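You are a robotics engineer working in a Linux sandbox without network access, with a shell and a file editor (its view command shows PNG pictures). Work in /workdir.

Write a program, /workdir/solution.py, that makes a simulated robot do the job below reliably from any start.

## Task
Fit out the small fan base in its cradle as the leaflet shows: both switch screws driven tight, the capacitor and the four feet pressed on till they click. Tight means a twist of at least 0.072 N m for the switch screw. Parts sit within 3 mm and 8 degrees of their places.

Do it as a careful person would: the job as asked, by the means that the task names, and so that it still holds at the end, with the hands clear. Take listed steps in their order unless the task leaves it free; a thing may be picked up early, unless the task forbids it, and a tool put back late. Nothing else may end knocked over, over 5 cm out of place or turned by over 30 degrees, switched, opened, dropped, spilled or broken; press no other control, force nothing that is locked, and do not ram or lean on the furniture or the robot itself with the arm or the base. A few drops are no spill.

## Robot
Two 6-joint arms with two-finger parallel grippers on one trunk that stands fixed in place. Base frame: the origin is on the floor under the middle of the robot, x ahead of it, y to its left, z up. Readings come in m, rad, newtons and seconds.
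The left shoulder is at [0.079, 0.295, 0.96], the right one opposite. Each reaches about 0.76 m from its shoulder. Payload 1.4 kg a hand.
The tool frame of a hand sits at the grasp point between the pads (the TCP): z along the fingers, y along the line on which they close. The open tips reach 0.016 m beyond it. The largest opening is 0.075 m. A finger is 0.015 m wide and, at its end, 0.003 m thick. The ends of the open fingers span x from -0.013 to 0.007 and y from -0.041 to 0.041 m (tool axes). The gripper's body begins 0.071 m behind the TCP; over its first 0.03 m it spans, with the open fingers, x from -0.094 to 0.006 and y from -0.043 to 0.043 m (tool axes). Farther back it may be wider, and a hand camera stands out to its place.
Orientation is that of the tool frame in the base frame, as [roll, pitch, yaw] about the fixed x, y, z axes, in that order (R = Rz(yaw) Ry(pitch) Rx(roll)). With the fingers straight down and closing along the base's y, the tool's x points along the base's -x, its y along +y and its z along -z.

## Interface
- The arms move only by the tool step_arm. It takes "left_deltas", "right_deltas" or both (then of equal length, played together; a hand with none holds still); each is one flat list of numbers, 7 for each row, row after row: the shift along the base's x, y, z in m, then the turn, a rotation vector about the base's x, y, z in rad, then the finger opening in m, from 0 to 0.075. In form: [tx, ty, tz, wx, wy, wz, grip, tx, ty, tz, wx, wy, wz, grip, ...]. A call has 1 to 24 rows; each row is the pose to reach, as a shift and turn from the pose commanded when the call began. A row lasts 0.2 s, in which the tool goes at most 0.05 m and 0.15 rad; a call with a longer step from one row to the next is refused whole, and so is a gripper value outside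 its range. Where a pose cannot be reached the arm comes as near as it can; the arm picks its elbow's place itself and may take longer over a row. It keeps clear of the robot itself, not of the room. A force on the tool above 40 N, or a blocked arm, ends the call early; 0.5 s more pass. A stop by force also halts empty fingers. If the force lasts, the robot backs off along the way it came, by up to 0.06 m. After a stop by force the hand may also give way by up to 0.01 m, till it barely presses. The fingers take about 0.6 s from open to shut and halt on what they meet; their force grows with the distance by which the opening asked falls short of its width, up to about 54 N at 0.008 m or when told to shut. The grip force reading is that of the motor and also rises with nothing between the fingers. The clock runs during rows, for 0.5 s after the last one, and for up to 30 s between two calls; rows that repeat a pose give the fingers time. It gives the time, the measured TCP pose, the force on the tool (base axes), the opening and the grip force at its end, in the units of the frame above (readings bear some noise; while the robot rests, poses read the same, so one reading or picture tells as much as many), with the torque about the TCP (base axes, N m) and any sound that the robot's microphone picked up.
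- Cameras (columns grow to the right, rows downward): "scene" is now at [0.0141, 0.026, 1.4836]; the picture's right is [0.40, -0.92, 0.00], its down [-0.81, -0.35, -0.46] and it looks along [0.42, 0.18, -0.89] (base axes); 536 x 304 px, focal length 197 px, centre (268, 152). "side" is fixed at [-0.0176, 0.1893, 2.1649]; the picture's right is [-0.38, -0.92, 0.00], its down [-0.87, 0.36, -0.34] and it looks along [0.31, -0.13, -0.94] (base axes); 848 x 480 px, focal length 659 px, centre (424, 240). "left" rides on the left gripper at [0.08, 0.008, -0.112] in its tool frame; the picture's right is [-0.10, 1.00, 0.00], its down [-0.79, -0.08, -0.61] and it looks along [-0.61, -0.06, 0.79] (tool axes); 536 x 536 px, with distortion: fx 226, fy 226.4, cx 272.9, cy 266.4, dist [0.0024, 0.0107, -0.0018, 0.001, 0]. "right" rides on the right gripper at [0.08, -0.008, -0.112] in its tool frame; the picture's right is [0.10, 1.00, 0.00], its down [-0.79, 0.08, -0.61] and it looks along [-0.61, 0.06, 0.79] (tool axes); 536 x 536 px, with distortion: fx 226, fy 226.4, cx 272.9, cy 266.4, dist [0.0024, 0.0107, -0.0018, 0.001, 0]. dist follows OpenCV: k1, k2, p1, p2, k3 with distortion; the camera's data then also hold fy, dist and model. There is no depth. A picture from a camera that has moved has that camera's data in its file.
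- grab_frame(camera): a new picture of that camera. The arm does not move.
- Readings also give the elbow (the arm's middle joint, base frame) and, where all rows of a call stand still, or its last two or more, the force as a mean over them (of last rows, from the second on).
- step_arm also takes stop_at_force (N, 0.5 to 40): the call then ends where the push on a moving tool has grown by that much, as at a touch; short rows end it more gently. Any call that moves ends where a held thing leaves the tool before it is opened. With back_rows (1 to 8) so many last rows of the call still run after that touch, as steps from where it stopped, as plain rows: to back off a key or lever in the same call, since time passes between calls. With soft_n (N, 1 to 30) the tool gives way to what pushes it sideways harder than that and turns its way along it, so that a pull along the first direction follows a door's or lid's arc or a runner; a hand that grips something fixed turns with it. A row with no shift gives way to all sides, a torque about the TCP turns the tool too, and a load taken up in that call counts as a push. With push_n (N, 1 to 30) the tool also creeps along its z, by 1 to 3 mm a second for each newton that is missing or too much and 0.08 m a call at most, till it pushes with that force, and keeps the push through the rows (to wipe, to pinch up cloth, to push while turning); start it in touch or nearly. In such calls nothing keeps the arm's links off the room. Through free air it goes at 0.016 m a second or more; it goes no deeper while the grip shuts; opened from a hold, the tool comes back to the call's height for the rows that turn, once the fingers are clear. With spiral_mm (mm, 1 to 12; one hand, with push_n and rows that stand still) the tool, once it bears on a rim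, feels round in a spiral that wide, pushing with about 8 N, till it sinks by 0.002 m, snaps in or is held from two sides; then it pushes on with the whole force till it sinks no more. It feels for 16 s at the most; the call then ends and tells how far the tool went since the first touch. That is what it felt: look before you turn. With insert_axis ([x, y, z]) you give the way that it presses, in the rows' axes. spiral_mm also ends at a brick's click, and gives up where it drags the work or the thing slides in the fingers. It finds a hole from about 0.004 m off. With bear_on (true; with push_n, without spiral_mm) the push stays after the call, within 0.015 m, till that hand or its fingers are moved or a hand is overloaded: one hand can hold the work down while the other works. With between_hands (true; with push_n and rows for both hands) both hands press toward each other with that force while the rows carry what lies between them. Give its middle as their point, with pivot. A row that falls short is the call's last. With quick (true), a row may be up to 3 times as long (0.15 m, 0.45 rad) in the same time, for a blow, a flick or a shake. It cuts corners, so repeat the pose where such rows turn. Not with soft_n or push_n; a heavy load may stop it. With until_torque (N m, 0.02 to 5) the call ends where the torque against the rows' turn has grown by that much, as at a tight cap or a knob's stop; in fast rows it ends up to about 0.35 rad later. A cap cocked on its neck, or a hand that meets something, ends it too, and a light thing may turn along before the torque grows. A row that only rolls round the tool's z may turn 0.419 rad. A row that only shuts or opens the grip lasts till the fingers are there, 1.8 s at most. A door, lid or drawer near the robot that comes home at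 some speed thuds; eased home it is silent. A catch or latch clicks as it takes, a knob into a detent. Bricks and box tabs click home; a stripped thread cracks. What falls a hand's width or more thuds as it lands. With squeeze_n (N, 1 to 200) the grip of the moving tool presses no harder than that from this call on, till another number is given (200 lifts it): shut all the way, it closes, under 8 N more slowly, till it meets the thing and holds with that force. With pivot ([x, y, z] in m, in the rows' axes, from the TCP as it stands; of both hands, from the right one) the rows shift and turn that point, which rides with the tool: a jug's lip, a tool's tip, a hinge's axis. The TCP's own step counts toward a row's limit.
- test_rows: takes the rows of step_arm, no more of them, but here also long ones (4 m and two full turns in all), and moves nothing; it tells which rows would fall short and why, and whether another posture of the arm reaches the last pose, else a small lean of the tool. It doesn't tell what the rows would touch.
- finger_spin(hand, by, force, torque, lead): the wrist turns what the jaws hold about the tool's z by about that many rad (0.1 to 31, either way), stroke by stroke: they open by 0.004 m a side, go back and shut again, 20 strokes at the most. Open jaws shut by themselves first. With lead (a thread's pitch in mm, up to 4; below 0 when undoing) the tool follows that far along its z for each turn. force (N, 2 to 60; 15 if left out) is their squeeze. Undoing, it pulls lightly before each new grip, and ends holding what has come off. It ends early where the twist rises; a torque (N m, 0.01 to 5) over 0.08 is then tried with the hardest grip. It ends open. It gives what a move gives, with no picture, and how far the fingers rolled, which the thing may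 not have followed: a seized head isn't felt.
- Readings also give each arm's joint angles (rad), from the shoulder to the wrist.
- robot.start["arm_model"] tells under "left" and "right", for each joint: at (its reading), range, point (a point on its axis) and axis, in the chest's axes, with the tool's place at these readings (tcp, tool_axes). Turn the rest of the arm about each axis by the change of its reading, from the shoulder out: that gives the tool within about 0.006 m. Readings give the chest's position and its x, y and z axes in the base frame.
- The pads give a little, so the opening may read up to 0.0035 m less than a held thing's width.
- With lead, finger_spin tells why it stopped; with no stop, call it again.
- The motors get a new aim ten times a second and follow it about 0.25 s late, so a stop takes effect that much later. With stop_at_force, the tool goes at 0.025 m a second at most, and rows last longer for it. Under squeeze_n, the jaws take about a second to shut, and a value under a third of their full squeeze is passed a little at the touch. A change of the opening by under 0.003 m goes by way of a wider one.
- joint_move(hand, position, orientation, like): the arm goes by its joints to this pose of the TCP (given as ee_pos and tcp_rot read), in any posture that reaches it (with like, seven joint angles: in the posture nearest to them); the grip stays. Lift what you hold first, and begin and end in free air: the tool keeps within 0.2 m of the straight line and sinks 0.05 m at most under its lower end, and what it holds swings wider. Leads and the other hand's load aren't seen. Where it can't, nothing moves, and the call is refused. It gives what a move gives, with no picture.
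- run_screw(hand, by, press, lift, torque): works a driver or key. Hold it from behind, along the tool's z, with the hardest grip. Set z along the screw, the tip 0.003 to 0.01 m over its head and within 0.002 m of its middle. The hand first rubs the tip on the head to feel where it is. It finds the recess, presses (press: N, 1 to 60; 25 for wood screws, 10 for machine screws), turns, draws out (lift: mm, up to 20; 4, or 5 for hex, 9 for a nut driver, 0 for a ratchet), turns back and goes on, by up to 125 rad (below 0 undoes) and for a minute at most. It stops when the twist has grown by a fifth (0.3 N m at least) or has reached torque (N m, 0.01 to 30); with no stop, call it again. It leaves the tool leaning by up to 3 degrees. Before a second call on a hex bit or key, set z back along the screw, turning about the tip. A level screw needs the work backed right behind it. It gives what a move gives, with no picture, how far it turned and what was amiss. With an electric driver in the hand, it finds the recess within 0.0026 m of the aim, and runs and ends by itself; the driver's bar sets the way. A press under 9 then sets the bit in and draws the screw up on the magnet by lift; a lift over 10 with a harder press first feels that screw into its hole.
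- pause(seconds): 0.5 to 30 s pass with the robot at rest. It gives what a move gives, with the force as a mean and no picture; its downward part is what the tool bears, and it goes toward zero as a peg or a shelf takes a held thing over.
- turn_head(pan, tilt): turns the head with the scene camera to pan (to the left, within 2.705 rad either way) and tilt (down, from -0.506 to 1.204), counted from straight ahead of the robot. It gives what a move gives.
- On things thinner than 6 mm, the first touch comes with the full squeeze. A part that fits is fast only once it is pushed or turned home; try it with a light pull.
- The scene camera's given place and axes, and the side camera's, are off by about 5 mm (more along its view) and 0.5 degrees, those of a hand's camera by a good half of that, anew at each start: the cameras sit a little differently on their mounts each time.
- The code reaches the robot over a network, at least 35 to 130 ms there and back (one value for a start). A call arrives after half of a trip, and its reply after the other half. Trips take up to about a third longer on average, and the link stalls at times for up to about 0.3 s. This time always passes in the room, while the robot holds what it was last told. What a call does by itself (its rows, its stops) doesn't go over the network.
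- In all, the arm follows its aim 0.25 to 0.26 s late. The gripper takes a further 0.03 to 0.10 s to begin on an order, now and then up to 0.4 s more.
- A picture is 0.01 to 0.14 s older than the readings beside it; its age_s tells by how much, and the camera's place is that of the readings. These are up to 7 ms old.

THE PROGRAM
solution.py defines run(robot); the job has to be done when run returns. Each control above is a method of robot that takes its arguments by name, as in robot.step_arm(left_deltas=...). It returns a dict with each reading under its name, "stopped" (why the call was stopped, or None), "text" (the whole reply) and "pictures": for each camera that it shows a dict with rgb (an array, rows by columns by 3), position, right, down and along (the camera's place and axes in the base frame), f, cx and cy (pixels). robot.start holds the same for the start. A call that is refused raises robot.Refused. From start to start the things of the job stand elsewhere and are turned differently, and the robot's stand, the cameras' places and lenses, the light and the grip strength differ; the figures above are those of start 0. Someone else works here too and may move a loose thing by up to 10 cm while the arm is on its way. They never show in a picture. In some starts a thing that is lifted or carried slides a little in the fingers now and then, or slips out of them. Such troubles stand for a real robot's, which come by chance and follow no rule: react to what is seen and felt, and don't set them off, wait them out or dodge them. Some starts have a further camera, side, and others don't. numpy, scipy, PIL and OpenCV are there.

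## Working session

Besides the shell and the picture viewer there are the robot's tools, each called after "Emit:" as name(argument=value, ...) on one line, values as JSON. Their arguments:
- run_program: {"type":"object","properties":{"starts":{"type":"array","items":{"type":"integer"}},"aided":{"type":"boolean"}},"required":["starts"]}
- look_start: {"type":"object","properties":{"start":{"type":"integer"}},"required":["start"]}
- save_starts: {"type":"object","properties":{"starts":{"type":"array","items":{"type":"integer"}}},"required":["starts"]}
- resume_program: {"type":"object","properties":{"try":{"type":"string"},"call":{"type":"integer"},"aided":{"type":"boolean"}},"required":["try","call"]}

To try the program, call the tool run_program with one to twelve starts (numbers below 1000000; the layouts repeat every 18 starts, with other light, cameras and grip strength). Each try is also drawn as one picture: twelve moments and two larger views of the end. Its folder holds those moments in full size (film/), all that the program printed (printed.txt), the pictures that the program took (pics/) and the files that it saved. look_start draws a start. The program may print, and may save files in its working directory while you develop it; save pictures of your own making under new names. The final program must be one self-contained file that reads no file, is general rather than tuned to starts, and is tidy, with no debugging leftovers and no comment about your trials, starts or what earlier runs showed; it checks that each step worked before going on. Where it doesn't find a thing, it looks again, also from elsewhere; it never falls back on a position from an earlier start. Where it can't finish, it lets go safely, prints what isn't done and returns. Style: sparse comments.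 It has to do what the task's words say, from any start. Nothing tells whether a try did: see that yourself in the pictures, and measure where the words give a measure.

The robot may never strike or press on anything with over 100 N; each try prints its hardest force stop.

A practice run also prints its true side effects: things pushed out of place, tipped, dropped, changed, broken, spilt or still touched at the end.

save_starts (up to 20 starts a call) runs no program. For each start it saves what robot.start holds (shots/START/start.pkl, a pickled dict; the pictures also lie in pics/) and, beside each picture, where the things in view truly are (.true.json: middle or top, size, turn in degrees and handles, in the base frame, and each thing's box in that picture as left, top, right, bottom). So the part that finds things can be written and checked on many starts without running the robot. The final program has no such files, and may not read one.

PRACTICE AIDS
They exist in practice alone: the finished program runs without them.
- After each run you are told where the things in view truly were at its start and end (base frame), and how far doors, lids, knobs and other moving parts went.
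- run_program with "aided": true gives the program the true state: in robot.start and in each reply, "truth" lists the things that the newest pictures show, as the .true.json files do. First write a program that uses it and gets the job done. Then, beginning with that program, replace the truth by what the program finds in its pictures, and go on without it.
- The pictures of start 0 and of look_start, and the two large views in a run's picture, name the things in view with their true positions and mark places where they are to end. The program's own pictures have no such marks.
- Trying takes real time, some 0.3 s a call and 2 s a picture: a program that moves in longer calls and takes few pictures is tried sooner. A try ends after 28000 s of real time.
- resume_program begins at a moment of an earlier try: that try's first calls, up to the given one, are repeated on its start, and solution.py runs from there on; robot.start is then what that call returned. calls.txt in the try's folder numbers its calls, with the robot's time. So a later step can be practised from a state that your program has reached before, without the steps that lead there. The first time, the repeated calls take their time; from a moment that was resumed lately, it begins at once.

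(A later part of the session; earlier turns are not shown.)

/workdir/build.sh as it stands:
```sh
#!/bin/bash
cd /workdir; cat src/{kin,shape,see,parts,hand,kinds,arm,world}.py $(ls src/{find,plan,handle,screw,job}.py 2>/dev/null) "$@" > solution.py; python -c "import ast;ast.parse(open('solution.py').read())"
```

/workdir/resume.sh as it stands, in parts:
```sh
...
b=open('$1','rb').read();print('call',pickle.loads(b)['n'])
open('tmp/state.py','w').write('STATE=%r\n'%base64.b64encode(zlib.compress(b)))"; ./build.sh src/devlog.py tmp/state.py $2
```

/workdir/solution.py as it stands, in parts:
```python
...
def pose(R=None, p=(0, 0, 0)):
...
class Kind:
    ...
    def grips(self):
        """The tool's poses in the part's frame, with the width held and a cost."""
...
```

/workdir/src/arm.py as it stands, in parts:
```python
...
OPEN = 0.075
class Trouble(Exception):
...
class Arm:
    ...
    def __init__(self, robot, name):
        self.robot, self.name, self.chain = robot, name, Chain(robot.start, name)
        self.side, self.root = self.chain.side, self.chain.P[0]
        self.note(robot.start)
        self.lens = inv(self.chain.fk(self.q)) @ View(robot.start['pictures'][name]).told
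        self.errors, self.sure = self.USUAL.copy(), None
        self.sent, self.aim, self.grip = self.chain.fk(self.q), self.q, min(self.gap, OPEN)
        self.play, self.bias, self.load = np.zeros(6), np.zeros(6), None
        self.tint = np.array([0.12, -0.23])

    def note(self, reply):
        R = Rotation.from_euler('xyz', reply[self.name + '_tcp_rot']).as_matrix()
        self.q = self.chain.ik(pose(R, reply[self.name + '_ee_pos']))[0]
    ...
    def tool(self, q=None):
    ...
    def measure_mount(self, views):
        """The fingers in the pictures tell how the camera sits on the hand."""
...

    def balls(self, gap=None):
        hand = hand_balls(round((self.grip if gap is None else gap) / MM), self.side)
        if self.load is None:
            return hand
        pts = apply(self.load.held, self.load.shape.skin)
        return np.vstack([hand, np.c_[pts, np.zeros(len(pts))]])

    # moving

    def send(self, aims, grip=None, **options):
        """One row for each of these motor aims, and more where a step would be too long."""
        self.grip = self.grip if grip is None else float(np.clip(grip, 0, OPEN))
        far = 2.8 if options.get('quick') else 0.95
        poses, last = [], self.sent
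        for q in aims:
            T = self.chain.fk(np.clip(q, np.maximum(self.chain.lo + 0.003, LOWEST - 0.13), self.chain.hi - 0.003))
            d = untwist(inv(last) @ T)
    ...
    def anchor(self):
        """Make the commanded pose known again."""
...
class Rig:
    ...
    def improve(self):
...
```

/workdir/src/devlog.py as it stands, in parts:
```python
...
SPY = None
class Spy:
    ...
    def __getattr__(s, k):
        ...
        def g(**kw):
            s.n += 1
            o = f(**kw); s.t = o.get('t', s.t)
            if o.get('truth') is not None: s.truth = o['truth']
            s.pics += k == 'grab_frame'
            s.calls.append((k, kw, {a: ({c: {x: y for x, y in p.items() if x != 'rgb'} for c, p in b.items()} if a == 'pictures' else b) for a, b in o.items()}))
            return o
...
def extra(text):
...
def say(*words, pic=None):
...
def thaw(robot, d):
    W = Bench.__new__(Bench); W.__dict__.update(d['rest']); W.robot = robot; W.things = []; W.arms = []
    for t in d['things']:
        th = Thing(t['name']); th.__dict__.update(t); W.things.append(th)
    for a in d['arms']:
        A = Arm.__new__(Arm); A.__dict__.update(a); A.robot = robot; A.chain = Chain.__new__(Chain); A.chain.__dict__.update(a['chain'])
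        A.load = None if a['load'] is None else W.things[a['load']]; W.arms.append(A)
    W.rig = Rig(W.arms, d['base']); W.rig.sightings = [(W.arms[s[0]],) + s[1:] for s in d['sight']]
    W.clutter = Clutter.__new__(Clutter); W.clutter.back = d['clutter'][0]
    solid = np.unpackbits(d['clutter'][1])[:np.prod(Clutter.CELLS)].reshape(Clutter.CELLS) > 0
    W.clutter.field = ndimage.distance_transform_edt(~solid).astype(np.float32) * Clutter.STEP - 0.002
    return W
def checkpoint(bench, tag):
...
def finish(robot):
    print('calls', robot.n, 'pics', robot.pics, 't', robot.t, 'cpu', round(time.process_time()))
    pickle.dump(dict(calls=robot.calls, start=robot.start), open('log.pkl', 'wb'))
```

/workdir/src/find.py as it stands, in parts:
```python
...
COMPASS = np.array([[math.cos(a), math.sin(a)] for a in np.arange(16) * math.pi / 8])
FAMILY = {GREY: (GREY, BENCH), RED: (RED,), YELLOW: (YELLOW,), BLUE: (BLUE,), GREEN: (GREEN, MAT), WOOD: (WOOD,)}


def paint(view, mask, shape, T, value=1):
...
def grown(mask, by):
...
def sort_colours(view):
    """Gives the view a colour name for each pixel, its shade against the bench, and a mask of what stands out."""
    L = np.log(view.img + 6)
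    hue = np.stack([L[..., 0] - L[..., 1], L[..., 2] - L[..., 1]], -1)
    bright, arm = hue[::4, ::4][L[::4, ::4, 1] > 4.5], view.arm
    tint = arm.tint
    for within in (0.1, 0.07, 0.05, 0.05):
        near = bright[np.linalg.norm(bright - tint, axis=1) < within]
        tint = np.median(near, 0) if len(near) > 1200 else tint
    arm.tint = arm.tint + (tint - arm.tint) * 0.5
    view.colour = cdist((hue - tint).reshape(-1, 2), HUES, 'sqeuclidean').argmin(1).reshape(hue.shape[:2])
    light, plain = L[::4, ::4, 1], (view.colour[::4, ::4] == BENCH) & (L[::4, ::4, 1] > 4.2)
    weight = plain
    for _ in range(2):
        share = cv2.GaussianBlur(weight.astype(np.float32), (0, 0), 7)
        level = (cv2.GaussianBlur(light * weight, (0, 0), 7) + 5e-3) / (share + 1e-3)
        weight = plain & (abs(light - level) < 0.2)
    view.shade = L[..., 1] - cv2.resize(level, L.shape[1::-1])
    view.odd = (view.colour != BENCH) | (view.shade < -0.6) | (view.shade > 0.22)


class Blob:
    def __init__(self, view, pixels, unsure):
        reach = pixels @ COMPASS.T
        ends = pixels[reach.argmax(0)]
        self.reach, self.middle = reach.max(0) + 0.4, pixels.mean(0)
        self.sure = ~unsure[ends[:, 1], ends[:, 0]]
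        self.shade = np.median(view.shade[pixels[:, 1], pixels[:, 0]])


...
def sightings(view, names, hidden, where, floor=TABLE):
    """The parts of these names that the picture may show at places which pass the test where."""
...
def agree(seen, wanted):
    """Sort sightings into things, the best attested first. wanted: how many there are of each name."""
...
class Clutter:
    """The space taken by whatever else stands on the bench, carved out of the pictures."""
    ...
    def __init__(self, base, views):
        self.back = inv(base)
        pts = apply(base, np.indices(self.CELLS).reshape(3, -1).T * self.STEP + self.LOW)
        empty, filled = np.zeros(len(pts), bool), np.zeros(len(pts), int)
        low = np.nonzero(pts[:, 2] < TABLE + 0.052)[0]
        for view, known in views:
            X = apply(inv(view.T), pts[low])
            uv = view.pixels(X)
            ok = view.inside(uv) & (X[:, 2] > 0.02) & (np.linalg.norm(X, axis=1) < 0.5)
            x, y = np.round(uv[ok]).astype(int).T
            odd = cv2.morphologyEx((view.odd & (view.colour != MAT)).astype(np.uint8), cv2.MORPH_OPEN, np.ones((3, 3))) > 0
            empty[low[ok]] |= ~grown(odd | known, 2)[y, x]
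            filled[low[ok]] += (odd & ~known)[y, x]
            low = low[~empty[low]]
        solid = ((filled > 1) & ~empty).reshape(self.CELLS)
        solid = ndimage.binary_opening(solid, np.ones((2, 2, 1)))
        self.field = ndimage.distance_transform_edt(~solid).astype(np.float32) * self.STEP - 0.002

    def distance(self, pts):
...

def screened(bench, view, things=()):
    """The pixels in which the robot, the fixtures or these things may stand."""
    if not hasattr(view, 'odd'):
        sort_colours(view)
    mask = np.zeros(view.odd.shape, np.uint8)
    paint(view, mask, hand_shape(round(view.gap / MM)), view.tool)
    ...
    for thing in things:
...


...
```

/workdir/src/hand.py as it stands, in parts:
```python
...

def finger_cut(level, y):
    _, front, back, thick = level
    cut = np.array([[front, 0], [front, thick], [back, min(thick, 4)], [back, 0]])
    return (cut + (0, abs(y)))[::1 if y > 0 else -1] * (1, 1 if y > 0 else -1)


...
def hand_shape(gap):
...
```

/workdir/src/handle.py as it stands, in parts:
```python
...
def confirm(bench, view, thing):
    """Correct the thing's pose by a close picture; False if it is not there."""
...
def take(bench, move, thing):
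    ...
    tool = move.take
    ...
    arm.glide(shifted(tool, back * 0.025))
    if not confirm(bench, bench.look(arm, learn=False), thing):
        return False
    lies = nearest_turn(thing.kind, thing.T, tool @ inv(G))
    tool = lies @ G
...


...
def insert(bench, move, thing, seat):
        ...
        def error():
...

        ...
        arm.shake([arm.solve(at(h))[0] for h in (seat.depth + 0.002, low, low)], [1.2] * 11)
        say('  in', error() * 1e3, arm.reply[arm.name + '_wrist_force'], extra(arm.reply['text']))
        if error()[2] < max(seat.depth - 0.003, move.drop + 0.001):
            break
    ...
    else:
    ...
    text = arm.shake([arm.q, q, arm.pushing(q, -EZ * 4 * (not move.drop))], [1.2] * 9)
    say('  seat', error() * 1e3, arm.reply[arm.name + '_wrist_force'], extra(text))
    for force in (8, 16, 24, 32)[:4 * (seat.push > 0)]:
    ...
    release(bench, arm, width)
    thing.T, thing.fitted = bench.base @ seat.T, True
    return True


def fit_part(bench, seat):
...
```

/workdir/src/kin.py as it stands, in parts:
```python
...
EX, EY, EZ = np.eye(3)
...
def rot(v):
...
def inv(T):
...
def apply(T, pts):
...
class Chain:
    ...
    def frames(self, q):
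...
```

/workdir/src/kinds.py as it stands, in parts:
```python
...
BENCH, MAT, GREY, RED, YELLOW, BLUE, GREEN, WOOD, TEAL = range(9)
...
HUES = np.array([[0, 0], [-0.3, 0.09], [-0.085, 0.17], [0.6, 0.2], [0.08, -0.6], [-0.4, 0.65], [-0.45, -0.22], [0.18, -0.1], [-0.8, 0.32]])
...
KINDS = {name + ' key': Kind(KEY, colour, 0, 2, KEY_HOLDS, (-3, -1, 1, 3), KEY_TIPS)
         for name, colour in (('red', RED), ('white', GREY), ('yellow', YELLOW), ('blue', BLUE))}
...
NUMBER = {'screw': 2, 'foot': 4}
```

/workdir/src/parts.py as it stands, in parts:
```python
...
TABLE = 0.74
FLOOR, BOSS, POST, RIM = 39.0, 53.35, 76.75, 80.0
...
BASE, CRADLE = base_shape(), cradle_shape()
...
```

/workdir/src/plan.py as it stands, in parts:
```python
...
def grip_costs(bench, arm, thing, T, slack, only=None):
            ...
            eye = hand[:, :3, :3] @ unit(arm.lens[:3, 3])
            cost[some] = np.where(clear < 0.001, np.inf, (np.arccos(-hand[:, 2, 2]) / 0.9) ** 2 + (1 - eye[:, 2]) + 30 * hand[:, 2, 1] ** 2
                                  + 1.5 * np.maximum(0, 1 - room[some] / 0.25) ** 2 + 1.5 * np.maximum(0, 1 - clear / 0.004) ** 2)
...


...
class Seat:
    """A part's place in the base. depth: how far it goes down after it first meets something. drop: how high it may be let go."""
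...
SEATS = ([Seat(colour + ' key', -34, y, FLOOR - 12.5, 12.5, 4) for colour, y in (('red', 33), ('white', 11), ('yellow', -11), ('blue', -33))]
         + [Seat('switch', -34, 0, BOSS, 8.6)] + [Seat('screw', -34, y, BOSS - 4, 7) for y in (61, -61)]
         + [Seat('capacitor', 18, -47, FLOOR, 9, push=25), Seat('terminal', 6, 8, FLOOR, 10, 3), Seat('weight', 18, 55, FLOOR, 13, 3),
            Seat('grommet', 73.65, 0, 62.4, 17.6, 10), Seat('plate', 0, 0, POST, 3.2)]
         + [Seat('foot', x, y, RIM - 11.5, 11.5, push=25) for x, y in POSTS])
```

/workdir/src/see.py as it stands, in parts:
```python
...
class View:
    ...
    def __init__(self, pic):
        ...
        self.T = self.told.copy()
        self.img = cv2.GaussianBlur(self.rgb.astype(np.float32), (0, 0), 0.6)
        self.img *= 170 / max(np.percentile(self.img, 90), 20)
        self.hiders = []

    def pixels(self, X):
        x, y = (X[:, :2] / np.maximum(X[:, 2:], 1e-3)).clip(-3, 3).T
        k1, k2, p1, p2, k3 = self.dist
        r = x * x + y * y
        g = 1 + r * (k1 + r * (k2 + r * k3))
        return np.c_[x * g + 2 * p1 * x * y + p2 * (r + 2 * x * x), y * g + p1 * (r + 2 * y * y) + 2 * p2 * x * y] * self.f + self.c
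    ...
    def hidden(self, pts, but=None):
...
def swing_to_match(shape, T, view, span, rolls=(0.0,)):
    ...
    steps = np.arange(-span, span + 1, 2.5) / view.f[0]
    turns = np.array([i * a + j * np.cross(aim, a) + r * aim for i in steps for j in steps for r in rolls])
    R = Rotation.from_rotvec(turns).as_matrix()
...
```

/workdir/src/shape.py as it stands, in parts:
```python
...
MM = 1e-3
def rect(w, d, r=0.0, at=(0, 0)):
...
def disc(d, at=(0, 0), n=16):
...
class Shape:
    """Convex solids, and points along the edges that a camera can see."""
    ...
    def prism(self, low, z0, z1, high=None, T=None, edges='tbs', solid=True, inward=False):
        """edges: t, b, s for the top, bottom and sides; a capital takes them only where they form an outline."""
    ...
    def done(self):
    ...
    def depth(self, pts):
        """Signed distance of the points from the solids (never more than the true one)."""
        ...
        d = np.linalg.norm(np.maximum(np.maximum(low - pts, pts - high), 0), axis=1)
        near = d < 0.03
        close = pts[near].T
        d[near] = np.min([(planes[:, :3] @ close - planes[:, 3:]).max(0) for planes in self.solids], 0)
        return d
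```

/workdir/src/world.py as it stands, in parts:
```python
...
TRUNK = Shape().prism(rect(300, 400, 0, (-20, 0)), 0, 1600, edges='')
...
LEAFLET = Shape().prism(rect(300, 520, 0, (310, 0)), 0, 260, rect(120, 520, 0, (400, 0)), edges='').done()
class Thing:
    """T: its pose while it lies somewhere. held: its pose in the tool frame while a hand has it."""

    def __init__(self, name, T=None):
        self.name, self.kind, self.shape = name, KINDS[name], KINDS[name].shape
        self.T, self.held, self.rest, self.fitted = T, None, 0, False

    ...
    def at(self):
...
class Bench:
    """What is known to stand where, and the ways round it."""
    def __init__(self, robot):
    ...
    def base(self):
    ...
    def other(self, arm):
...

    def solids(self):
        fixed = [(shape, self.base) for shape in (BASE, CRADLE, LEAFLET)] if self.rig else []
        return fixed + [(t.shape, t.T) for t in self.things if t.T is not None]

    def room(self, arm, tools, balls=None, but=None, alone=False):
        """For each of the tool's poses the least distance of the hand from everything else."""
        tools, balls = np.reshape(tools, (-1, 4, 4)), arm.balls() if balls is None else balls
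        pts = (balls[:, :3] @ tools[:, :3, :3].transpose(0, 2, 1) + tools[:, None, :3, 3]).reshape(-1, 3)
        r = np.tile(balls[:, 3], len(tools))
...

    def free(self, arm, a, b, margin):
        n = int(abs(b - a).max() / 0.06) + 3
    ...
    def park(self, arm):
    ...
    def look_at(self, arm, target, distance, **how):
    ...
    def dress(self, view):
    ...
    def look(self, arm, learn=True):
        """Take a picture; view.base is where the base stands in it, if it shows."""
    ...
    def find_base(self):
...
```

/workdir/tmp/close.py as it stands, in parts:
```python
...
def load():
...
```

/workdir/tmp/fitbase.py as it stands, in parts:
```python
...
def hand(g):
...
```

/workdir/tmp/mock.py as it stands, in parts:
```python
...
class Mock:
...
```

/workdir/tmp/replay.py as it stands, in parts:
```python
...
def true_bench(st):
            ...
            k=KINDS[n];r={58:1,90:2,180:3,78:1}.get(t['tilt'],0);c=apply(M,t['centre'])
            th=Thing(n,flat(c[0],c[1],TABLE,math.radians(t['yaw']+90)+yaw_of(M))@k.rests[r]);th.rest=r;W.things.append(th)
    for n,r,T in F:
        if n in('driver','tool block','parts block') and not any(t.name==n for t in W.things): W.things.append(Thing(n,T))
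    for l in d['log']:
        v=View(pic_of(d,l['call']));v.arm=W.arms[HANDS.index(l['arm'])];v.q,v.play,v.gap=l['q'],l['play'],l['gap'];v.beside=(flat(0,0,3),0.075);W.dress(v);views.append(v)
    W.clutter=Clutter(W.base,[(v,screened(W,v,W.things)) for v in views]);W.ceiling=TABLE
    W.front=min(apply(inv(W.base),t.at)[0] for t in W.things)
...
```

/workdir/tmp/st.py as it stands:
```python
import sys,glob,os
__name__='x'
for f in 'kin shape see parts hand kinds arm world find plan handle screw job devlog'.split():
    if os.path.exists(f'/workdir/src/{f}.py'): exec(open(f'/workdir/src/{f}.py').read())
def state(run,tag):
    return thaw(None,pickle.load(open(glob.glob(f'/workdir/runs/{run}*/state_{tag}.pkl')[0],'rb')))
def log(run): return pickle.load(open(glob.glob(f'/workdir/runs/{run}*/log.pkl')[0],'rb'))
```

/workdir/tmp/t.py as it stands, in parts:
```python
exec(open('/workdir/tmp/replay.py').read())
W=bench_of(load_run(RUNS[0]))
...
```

```bash
cd /workdir; python - <<'E'
s=open('src/see.py').read()
s=s.replace("""        self.img = cv2.GaussianBlur(self.rgb.astype(np.float32), (0, 0), 0.6)
        self.img *= 170 / max(np.percentile(self.img, 90), 20)
        self.hiders = []
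""","""        self.hiders = []

    @functools.cached_property
    def img(self):
        img = cv2.GaussianBlur(self.rgb.astype(np.float32), (0, 0), 0.6)
        return img * np.float32(170 / max(np.percentile(img[::2, ::2], 90), 20))
""")
open('src/see.py','w').write(s)

s=open('src/find.py').read()
s=s.replace("""    view.colour = cdist((hue - tint).reshape(-1, 2), HUES, 'sqeuclidean').argmin(1).reshape(hue.shape[:2])""",
"""    view.colour = np.array([cdist(row - tint, HUES, 'sqeuclidean').argmin(1) for row in hue], np.uint8)""")
s=s.replace("""    view.shade = L[..., 1] - cv2.resize(level, L.shape[1::-1])""","""    view.shade = (L[..., 1] - cv2.resize(level, L.shape[1::-1])).astype(np.float16)""")
s=s.replace("self.shade = np.median(view.shade[pixels[:, 1], pixels[:, 0]])","self.shade = float(np.median(view.shade[pixels[:, 1], pixels[:, 0]]))")
a=s.index("def screened(")
s=s[:a]+'''def screened(bench, view, wide=False):
    """The pixels in which the robot, the fixtures or the known things may stand."""
    if not hasattr(view, 'odd'):
        sort_colours(view)
    hands, rest, leaflet = np.zeros((3,) + view.odd.shape, np.uint8)
    paint(view, hands, hand_shape(round(view.gap / MM)), view.tool)
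    paint(view, hands, hand_shape(round(view.beside[1] / MM)), view.beside[0])
    for shape, T in bench.solids():
        paint(view, leaflet if shape is LEAFLET else rest, shape, T)
    leaflet = grown(leaflet, 2) & ~np.isin(view.colour, (YELLOW, WOOD, BENCH))
    return grown(hands, 4) | leaflet | (grown(rest, 3) if wide else grown(rest & view.odd, 1))


def study(bench, view, names):
    def on_bench(p):
        x, y, _ = apply(inv(bench.base), p)
        return -0.35 < x < 0.3 and -0.55 < y < 0.45 and np.linalg.norm(p - view.T[:3, 3]) < 0.55

    bench.dress(view)
    view.hiders += [(BASE, bench.base, 0), (CRADLE, bench.base, 0)]
    seen = sightings(view, names, screened(bench, view), on_bench)
    vars(view).pop('img', None)
    return seen


def glance(bench, target, distance, **how):
    """A picture of the point by the nearer free hand."""
    for arm in sorted(bench.arms, key=lambda a: np.linalg.norm(target - a.root)):
        if arm.load is None:
            if np.linalg.norm((bench.other(arm).tool()[:3, 3] - target)[:2]) < 0.25:
                bench.park(bench.other(arm))
            view = bench.look_at(arm, target, distance, **how)
            if view is not None:
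                return view
    return None


def search(bench, wanted, views, near=None):
    """Find the wanted things: in the pictures at hand, by a closer look at what is in doubt, and by looking round."""
    seen = [s for view in views for s in study(bench, view, list(wanted))]
    spots = [(-0.16, y, 0) for y in (0, -0.25, 0.25)] + [(0.12, y, 0) for y in (0.1, -0.1, -0.3)] + [(0, 0.3, 0), (0, -0.3, 0)]
    spots, checked = list(apply(bench.base, spots)), []
    if near is not None:
        spots = [np.r_[near[:2] + 0.09 * d, TABLE] for d in [np.zeros(2), *COMPASS[2::4]]] + spots
    for _ in range(20):
        found = agree(seen, wanted)
        missing = [name for name in wanted if sum(s.name == name for s in found) < wanted[name] and 'block' not in name]
        looks = [sum(np.linalg.norm(s.at - p) < 0.02 for p in checked) for s in found]
        doubtful = [(s, n) for s, n in zip(found, looks) if n < (s.merit < 12 and s.rest > 0) + (s.merit < 5 or s.rest > 0) and 'block' not in s.name]
        say('search', [(s.name, s.rest, round(s.merit, 1)) for s in found if s.merit < 9 or s.rest], 'missing', missing)
        if doubtful:
            s, n = doubtful[0]
            checked.append(s.at)
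            view = glance(bench, s.at, 0.13 + 1.6 * KINDS[s.name].shape.ball[3], **({'spin': 1.1} if n else {}))
        elif missing and spots:
            k = min(range(len(spots)), key=lambda k: np.linalg.norm(spots[k] - apply(bench.base, USUALLY_AT[missing[0]]))) \\
                if missing[0] in USUALLY_AT and near is None else 0
            view = glance(bench, spots.pop(k), 0.32 if 'plate' in missing else 0.24)
        else:
            break
        if view is not None:
            views.append(view)
            new = study(bench, view, list(wanted))
            if doubtful and not view.hidden(s.at[None])[0] and not any(np.linalg.norm(o.at - s.at) < 0.015 and o.score > 0.2 for o in new):
                seen = [o for o in seen if o.merit_from(s) ]
            seen += new
    return agree(seen, wanted)


def recover(bench, thing, near):
    """Find a thing again that is not where it was."""
    thing.T = None
    found = search(bench, {thing.name: 1}, [], near)
    if not found:
        raise Trouble('the %s is not to be found' % thing.name)
    thing.T, thing.rest = found[0].T, found[0].rest


def survey(bench):
    """Calibrate both arms on the base, and find every part."""
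    views = []
    for arm in bench.arms:
        arm.anchor()
        bench.park(arm)
    bench.find_base()
    for arm in bench.arms:
        own = []
        for spin, tilt, grip in ((0, 0.2, OPEN), (1.3, 0.2, 0.05), (-1.3, 0.2, 0.03), (0, 0.7, OPEN)):
            arm.grip = grip
            own.append(bench.look_at(arm, apply(bench.base, (0, 0, 0.06)), 0.24, spin=spin, tilt=tilt))
        arm.grip = 0.02
        spots = [(-0.16, 0.22, 0.24), (-0.17, 0, 0.24), (0.12, 0.06, 0.24), (0.02, 0.28, 0.32), (0.12, -0.12, 0.24)] if arm.side > 0 else \\
            [(-0.17, -0.12, 0.24), (-0.14, -0.32, 0.24), (0.11, -0.3, 0.28), (0.1, -0.14, 0.24)]
        own += [bench.look_at(arm, apply(bench.base, (x, y, 0)), distance) for x, y, distance in spots]
        own = [view for view in own if view is not None]
        arm.measure_mount(own)
        for view in own:
            vars(view).pop('img', None)
        views += own
        bench.park(arm)
    for _ in range(3):
        bench.rig.improve()
    for s in search(bench, {name: NUMBER.get(name, 1) for name in KINDS}, views):
        bench.things.append(Thing(s.name, s.T, s.rest))
    bench.clutter = Clutter(bench.base, [(view, screened(bench, view, True)) for view in views])
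    bench.ceiling, bench.front = TABLE, min(apply(inv(bench.base), t.at)[0] for t in bench.things)
'''
s=s.replace("seen = [o for o in seen if o.merit_from(s) ]","seen = [o for o in seen if o.name != s.name or np.linalg.norm(o.at - s.at) > 0.015]")
s=s.replace("WOOD: (WOOD,)}\n","WOOD: (WOOD,)}\nUSUALLY_AT = {'plate': (0, 0.3, 0), 'driver': (0.1, -0.3, 0)}\n")
open('src/find.py','w').write(s)

s=open('src/world.py').read()
s=s.replace("""    def __init__(self, name, T=None):""","""    def __init__(self, name, T, rest):""").replace("self.T, self.held, self.rest, self.fitted = T, None, 0, False","self.T, self.held, self.rest, self.fitted = T, None, rest, False")
open('src/world.py','w').write(s)
s=open('src/devlog.py').read()
s=s.replace("th = Thing(t['name']);","th = Thing(t['name'], None, 0);")
s=s.replace("""    print('calls', robot.n, 'pics', robot.pics, 't', robot.t, 'cpu', round(time.process_time()))""","""    import resource
    print('calls', robot.n, 'pics', robot.pics, 't', robot.t, 'cpu', round(time.process_time()), 'MB', resource.getrusage(0).ru_maxrss // 1024)""")
s=s.replace("            s.pics += k == 'grab_frame'","""            s.pics += k == 'grab_frame'
            if o.get('stopped') or extra(o.get('text', '')) and k != 'grab_frame': say('  !!', k, o.get('stopped'), extra(o['text']))""")
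s+='''def trouble():
    say('EXC', traceback.format_exc()[-700:] if not isinstance(sys.exc_info()[1], Trouble) else sys.exc_info()[1])
def tru(name, near=None):
    L = [t for t in SPY.truth or [] if name in t['name'] and 'centre' in t and (name != 'screw' or 'driver' not in t['name'])]
    if near is not None: L = sorted(L, key=lambda t: np.linalg.norm(t['centre'] - near))[:1]
    return [(t['centre'], t['yaw'], t['tilt']) for t in L]
import sys
START = int(os.getcwd().split('start')[-1]) if 'start' in os.getcwd() else 0
'''
open('src/devlog.py','w').write(s)
s=open('tmp/replay.py').read()
s=s.replace("@k.rests[r]);th.rest=r;","@k.rests[r],r);").replace("Thing(n,T)","Thing(n,T,0)").replace("screened(W,v,W.things)","screened(W,v,True)")
open('tmp/replay.py','w').write(s)

s=open('src/handle.py').read()
s=s.replace("""    if not confirm(bench, bench.look(arm, learn=False), thing):
        return False""","""    if not confirm(bench, bench.look(arm, learn=False), thing):
        recover(bench, thing, thing.at)
        return False""")
s=s.replace("""        if error()[2] < max(seat.depth - 0.003, move.drop + 0.001):""","""        if error()[2] < max(seat.depth - 0.003, seat.depth / 2, move.drop + 0.001) or attempt == 2:""")
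s=s.replace(", extra(arm.reply['text']))",")").replace(", extra(text))",")")
s=s.replace("""    thing.T, thing.fitted = bench.base @ seat.T, True
""","""    thing.T, thing.fitted = bench.base @ seat.T, True
    view = bench.look(arm, learn=False)
    say('left it', tru(thing.name.split()[0], thing.at), pic=(view, thing.shape, (bench.base if view.base is None else view.base) @ seat.T))
""")
open('src/handle.py','w').write(s)
s=open('src/plan.py').read()
s=s.replace("Seat('screw', -34, y, BOSS - 4, 7)","Seat('screw', -34, y, BOSS - 2, 5)").replace("np.arccos(-hand[:, 2, 2])","np.arccos(-hand[:, 2, 2].clip(-1, 1))")
open('src/plan.py','w').write(s)
E
cat > tmp/e.py <<'E'
def run(robot):
    robot=Spy(robot)
    try:
        W=Bench(robot);survey(W);checkpoint(W,'survey')
        say([(t.name,t.rest) for t in W.things if t.rest],len(W.things),W.base[:2,3]*1e3,[a.sure is not None for a in W.arms])
        for i in [(4,5,6),(7,8,9,10),(11,12,13,14)][START//18]:
            try: fit_part(W,SEATS[i]);checkpoint(W,str(i))
            except Trouble:
                trouble()
                if any(a.load for a in W.arms): break
    except Exception: trouble()
    finish(robot)
E
./build.sh src/devlog.py tmp/e.py; cat tmp/mock.py | head -50
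```

```text
import pickle,sys,time
exec(open('/workdir/solution.py').read())
class Mock:
    Refused=RuntimeError
    def __init__(s,st):
        s.start=pickle.load(open(f'/workdir/shots/{st}/start.pkl','rb'));s.o=dict(s.start);s.c={h:Chain(s.start,h) for h in HANDS};s.rows=0
        s.T={h:pose(Rotation.from_euler('xyz',s.o[h+'_tcp_rot']).as_matrix(),s.o[h+'_ee_pos']) for h in HANDS}
    def out(s):
        for h in HANDS: s.o[h+'_ee_pos']=s.T[h][:3,3];s.o[h+'_tcp_rot']=Rotation.from_matrix(s.T[h][:3,:3]).as_euler('xyz')
        return dict(s.o,pictures={})
    def step_arm(s,quick=False,**kw):
        for h in HANDS:
            if h+'_deltas' in kw:
                R=np.reshape(kw[h+'_deltas'],(-1,7));assert len(R)<=24;s.rows+=len(R);r=R[-1];s.T[h]=pose(rot(r[3:6])@s.T[h][:3,:3],s.T[h][:3,3]+r[:3]);s.o[h+'_finger_gap']=r[6];s.o['t']+=0.5+0.2*len(R)
        return s.out()
    def joint_move(s,**kw): return s.out()
    def turn_head(s,**kw): return s.out()
    def grab_frame(s,camera): return dict(pictures={camera:dict(s.start['pictures'][camera])},text='',stopped=None)
if __name__=='__main__':
    os.chdir('/tmp')
    for st in sys.argv[1:]: run(Mock(int(st)))
```

```bash
cd /workdir; timeout 300 python tmp/mock.py 9; tail -15 /tmp/log.txt | cut -c1-250
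```

```text
calls 90 pics 27 t 202.80000000000013 cpu 23 MB 345
72 155s search [('grommet', 0, np.float64(3.8)), ('white key', 2, np.float64(0.8)), ('foot', 0, np.float64(0.7)), ('screw', 0, np.float64(0.4)), ('blue key', 0, np.float64(0.4)), ('screw', 1, np.float64(0.4)), ('foot', 1, np.float64(0.2)), ('foot', 1
73 157s search [('grommet', 0, np.float64(3.8)), ('white key', 2, np.float64(0.8)), ('foot', 0, np.float64(0.7)), ('screw', 0, np.float64(0.4)), ('blue key', 0, np.float64(0.4)), ('screw', 1, np.float64(0.4)), ('foot', 1, np.float64(0.2)), ('foot', 1
76 166s search [('grommet', 0, np.float64(3.8)), ('white key', 2, np.float64(0.8)), ('screw', 0, np.float64(0.4)), ('blue key', 0, np.float64(0.4)), ('screw', 1, np.float64(0.4)), ('foot', 1, np.float64(0.2)), ('foot', 1, np.float64(0.0))] missing ['
76 166s search [('grommet', 0, np.float64(3.8)), ('white key', 2, np.float64(0.8)), ('screw', 0, np.float64(0.4)), ('blue key', 0, np.float64(0.4)), ('screw', 1, np.float64(0.4)), ('foot', 1, np.float64(0.2)), ('foot', 1, np.float64(0.0))] missing ['
80 179s search [('grommet', 0, np.float64(3.8)), ('white key', 2, np.float64(0.8)), ('foot', 0, np.float64(0.6)), ('screw', 0, np.float64(0.4)), ('blue key', 0, np.float64(0.4)), ('screw', 1, np.float64(0.4)), ('foot', 1, np.float64(0.2)), ('foot', 1
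84 189s search [('grommet', 0, np.float64(3.8)), ('white key', 2, np.float64(0.8)), ('screw', 0, np.float64(0.4)), ('blue key', 0, np.float64(0.4)), ('screw', 1, np.float64(0.4)), ('foot', 1, np.float64(0.2)), ('foot', 1, np.float64(0.0)), ('foot', 1
86 196s search [('grommet', 0, np.float64(3.8)), ('white key', 2, np.float64(0.8)), ('screw', 0, np.float64(0.4)), ('blue key', 0, np.float64(0.4)), ('screw', 1, np.float64(0.4)), ('foot', 1, np.float64(0.2)), ('foot', 1, np.float64(0.0)), ('foot', 1
88 199s search [('grommet', 0, np.float64(3.8)), ('white key', 2, np.float64(0.8)), ('screw', 0, np.float64(0.4)), ('blue key', 0, np.float64(0.4)), ('screw', 1, np.float64(0.4)), ('foot', 1, np.float64(0.2)), ('foot', 1, np.float64(0.0)), ('foot', 1
90 203s CHECKPOINT survey
90 203s [('white key', 2), ('screw', 1), ('foot', 1), ('foot', 1), ('foot', 1)] 8 [364.8 502.6] [False, False]
90 203s EXC Traceback (most recent call last):
  File "<string>", line 1741, in run
  File "<string>", line 1546, in fit_part
ValueError: min() iterable argument is empty
```

```bash
cd /workdir; python - <<'E'
s=open('src/see.py').read()
a=s.index("    turns = np.array([i * a")
s=s[:a]+'''    best = (-1, None)
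    for i, roll in ((i, roll) for i in steps for roll in rolls):
        R = Rotation.from_rotvec(i * a + roll * aim + np.outer(steps, np.cross(aim, a))).as_matrix()
        px = np.round(view.pixels((X @ R.transpose(0, 2, 1)).reshape(-1, 3))).astype(int).reshape(len(R), -1, 2) + 1
        score = maps[kind, px[..., 1].clip(0, maps.shape[1] - 1), px[..., 0].clip(0, maps.shape[2] - 1)].sum(1)
        if score.max() > best[0]:
            best = score.max(), R[score.argmax()]
    return view.T @ pose(best[1].T)
'''
open('src/see.py','w').write(s)
s=open('src/find.py').read()
s=s.replace("""        pts = apply(base, np.indices(self.CELLS).reshape(3, -1).T * self.STEP + self.LOW)
        empty, filled = np.zeros(len(pts), bool), np.zeros(len(pts), int)
        low = np.nonzero(pts[:, 2] < TABLE + 0.052)[0]
""","""        cells = (*self.CELLS[:2], 10)
        pts = apply(base, np.indices(cells).reshape(3, -1).T * self.STEP + self.LOW)
        empty, filled, low = np.zeros(len(pts), bool), np.zeros(len(pts), int), np.arange(len(pts))
""").replace("""        solid = ((filled > 1) & ~empty).reshape(self.CELLS)
        solid = ndimage.binary_opening(solid, np.ones((2, 2, 1)))
""","""        solid = ndimage.binary_opening(((filled > 1) & ~empty).reshape(cells), np.ones((2, 2, 1)))
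        solid = np.pad(solid, ((0, 0), (0, 0), (0, self.CELLS[2] - cells[2])))
""").replace("round(s.merit, 1)","round(float(s.merit), 1)")
open('src/find.py','w').write(s)
E
./build.sh src/devlog.py tmp/e.py;timeout 300 python tmp/mock.py 9; python -c "
import resource,time
t=time.time()
exec(open('solution.py').read());print(resource.getrusage(0).ru_maxrss//1024,time.time()-t)
for n,k in KINDS.items():
    t=time.time();print(n,len(k.grips[0]) if k.holds else 0,round(time.time()-t,1))"
```

```text
calls 90 pics 27 t 202.80000000000013 cpu 18 MB 327
92 0.4354572296142578
red key 984 0.4
white key 984 0.4
yellow key 984 0.3
blue key 984 0.4
switch 2849 0.6
screw 602 0.1
capacitor 952 0.3
terminal 2140 0.4
weight 2160 0.4
grommet 2880 0.6
plate 373 0.1
foot 626 0.1
driver 297 0.1
parts block 0 0.0
tool block 0 0.0
```

```bash
cd /workdir; cat > tmp/t.py <<'E'
import tracemalloc,sys,resource
sys.argv=['x']
__name__='x'
exec(open('/workdir/tmp/mock.py').read())
tracemalloc.start();os.chdir('/tmp')
import collections
peak=collections.defaultdict(float)
def wrapf(name,f):
    def g(*a,**k):
        c=tracemalloc.get_traced_memory()[0];tracemalloc.reset_peak();o=f(*a,**k);peak[name]=max(peak[name],(tracemalloc.get_traced_memory()[1]-c)/1e6);peak['cur']=max(peak['cur'],c/1e6);return o
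    return g
for n in 'swing_to_match sort_colours sightings screened Clutter fit_edges'.split(): globals()[n]=wrapf(n,globals()[n]) if n!='Clutter' else globals()[n]
Bench.room=wrapf('room',Bench.room);Clutter.__init__=wrapf('clut',Clutter.__init__)
run(Mock(9));print(dict(peak))
E
python tmp/t.py
```

```text
calls 90 pics 27 t 202.80000000000013 cpu 31 MB 333
{'room': 163.286552, 'cur': 41.796721, 'swing_to_match': 43.745549, 'fit_edges': 7.229778, 'sort_colours': 12.085598, 'screened': 12.08563, 'sightings': 15.606892, 'clut': 32.444816}
```

```bash
cd /workdir; python - <<'E'
s=open('src/world.py').read()
a=s.index("        pts = (balls[:, :3] @ tools");b=s.index("    def free(")
s=s[:a]+'''        if len(tools) > 120:
            return np.concatenate([self.room(arm, tools[k:k + 120], balls, but, alone) for k in range(0, len(tools), 120)])
        pts = (balls[:, :3] @ tools[:, :3, :3].transpose(0, 2, 1) + tools[:, None, :3, 3]).reshape(-1, 3)
        r = np.tile(balls[:, 3], len(tools))
        d = pts[:, 2] - self.ceiling
        solids = [(shape, T) for shape, T in self.solids() if but is None or T is not but.T] + [(TRUNK, np.eye(4))]
        if not alone:
            other = self.other(arm)
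            solids += other.solids()
        low, high = pts.min(0), pts.max(0)
        for shape, T in solids:
            middle, within = apply(T, shape.ball[:3]), shape.ball[3] + 0.04
            if np.linalg.norm(middle - middle.clip(low, high)) < within + 0.05:
                near = np.nonzero(np.einsum('ij,ij->i', pts - middle, pts - middle) < (within + r) ** 2)[0]
                if len(near):
                    d[near] = np.minimum(d[near], shape.depth(apply(inv(T), pts[near])))
        if self.clutter is not None:
            near = pts[:, 2] - r < TABLE + 0.09
            d[near] = np.minimum(d[near], self.clutter.distance(pts[near]))
        return (d - r).reshape(len(tools), -1).min(1)

'''+s[b:]
open('src/world.py','w').write(s)
s=open('src/arm.py').read()
s=s.replace("""    # moving
""","""    def solids(self):
        tool = self.tool()
        parts = [(hand_shape(round(self.gap / MM)), tool), (CAMERA, tool @ self.lens), (FOREARM, self.chain.frames(self.q)[2] @ self.forearm)]
        return parts + ([(self.load.shape, tool @ self.load.held)] if self.load else [])

    # moving
""")
s=s.replace("""        self.tint = np.array([0.12, -0.23])
""","""        self.tint = np.array([0.12, -0.23])
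        elbow, wrist = self.chain.P[2:4]
        self.forearm = pose(rot(EY * math.atan2(*(wrist - elbow)[::2])), elbow)
""")
open('src/arm.py','w').write(s)
s=open('src/hand.py').read()
s=s.replace("""

def finger_cut""","""
CAMERA = Shape().prism(rect(36, 36), -28, 10, edges='').prism(rect(20, 90, 0, (0, 45)), -20, 45, edges='').done()
FOREARM = Shape().prism(disc(100, n=8), -50, 350, edges='').done()


def finger_cut""",1)
open('src/hand.py','w').write(s)
s=open('src/shape.py').read()
s=s.replace("""        near = d < 0.03
        close = pts[near].T
        d[near] = np.min([(planes[:, :3] @ close - planes[:, 3:]).max(0) for planes in self.solids], 0)
""","""        near = d < 0.03
        if near.any():
            close = pts[near].T
            d[near] = np.min([(planes[:, :3] @ close - planes[:, 3:]).max(0) for planes in self.solids], 0)
""")
open('src/shape.py','w').write(s)
E
./build.sh src/devlog.py tmp/e.py;timeout 300 python tmp/mock.py 9; python - <<'E'
exec(open('/workdir/tmp/st.py').read())
import os;os.chdir('/workdir')
class S: start=pickle.load(open('shots/9/start.pkl','rb'))
a=Arm(S,'left');print(a.chain.P*1e3, np.linalg.norm(a.chain.P[3]-a.chain.P[2]), apply(a.lens,[(0,0,0),(0,0.045,0.012),(0,.09,.045),(0,0.09,-0.02)])*1e3)
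E
```

```text
calls 90 pics 27 t 202.80000000000013 cpu 16 MB 180
[[  60.  300.  919.]
 [  80.  300.  960.]
 [  80.  300. 1224.]
 [  20.  300. 1469.]
 [ -19.  300. 1543.]
 [  20.  265. 1543.]] 0.25223996511258867 [[  79.9    8.6 -111.2]
 [  37.1    4.4 -129.3]
 [ -18.4   -1.  -130.7]
 [  21.2    2.9 -182.1]]
```

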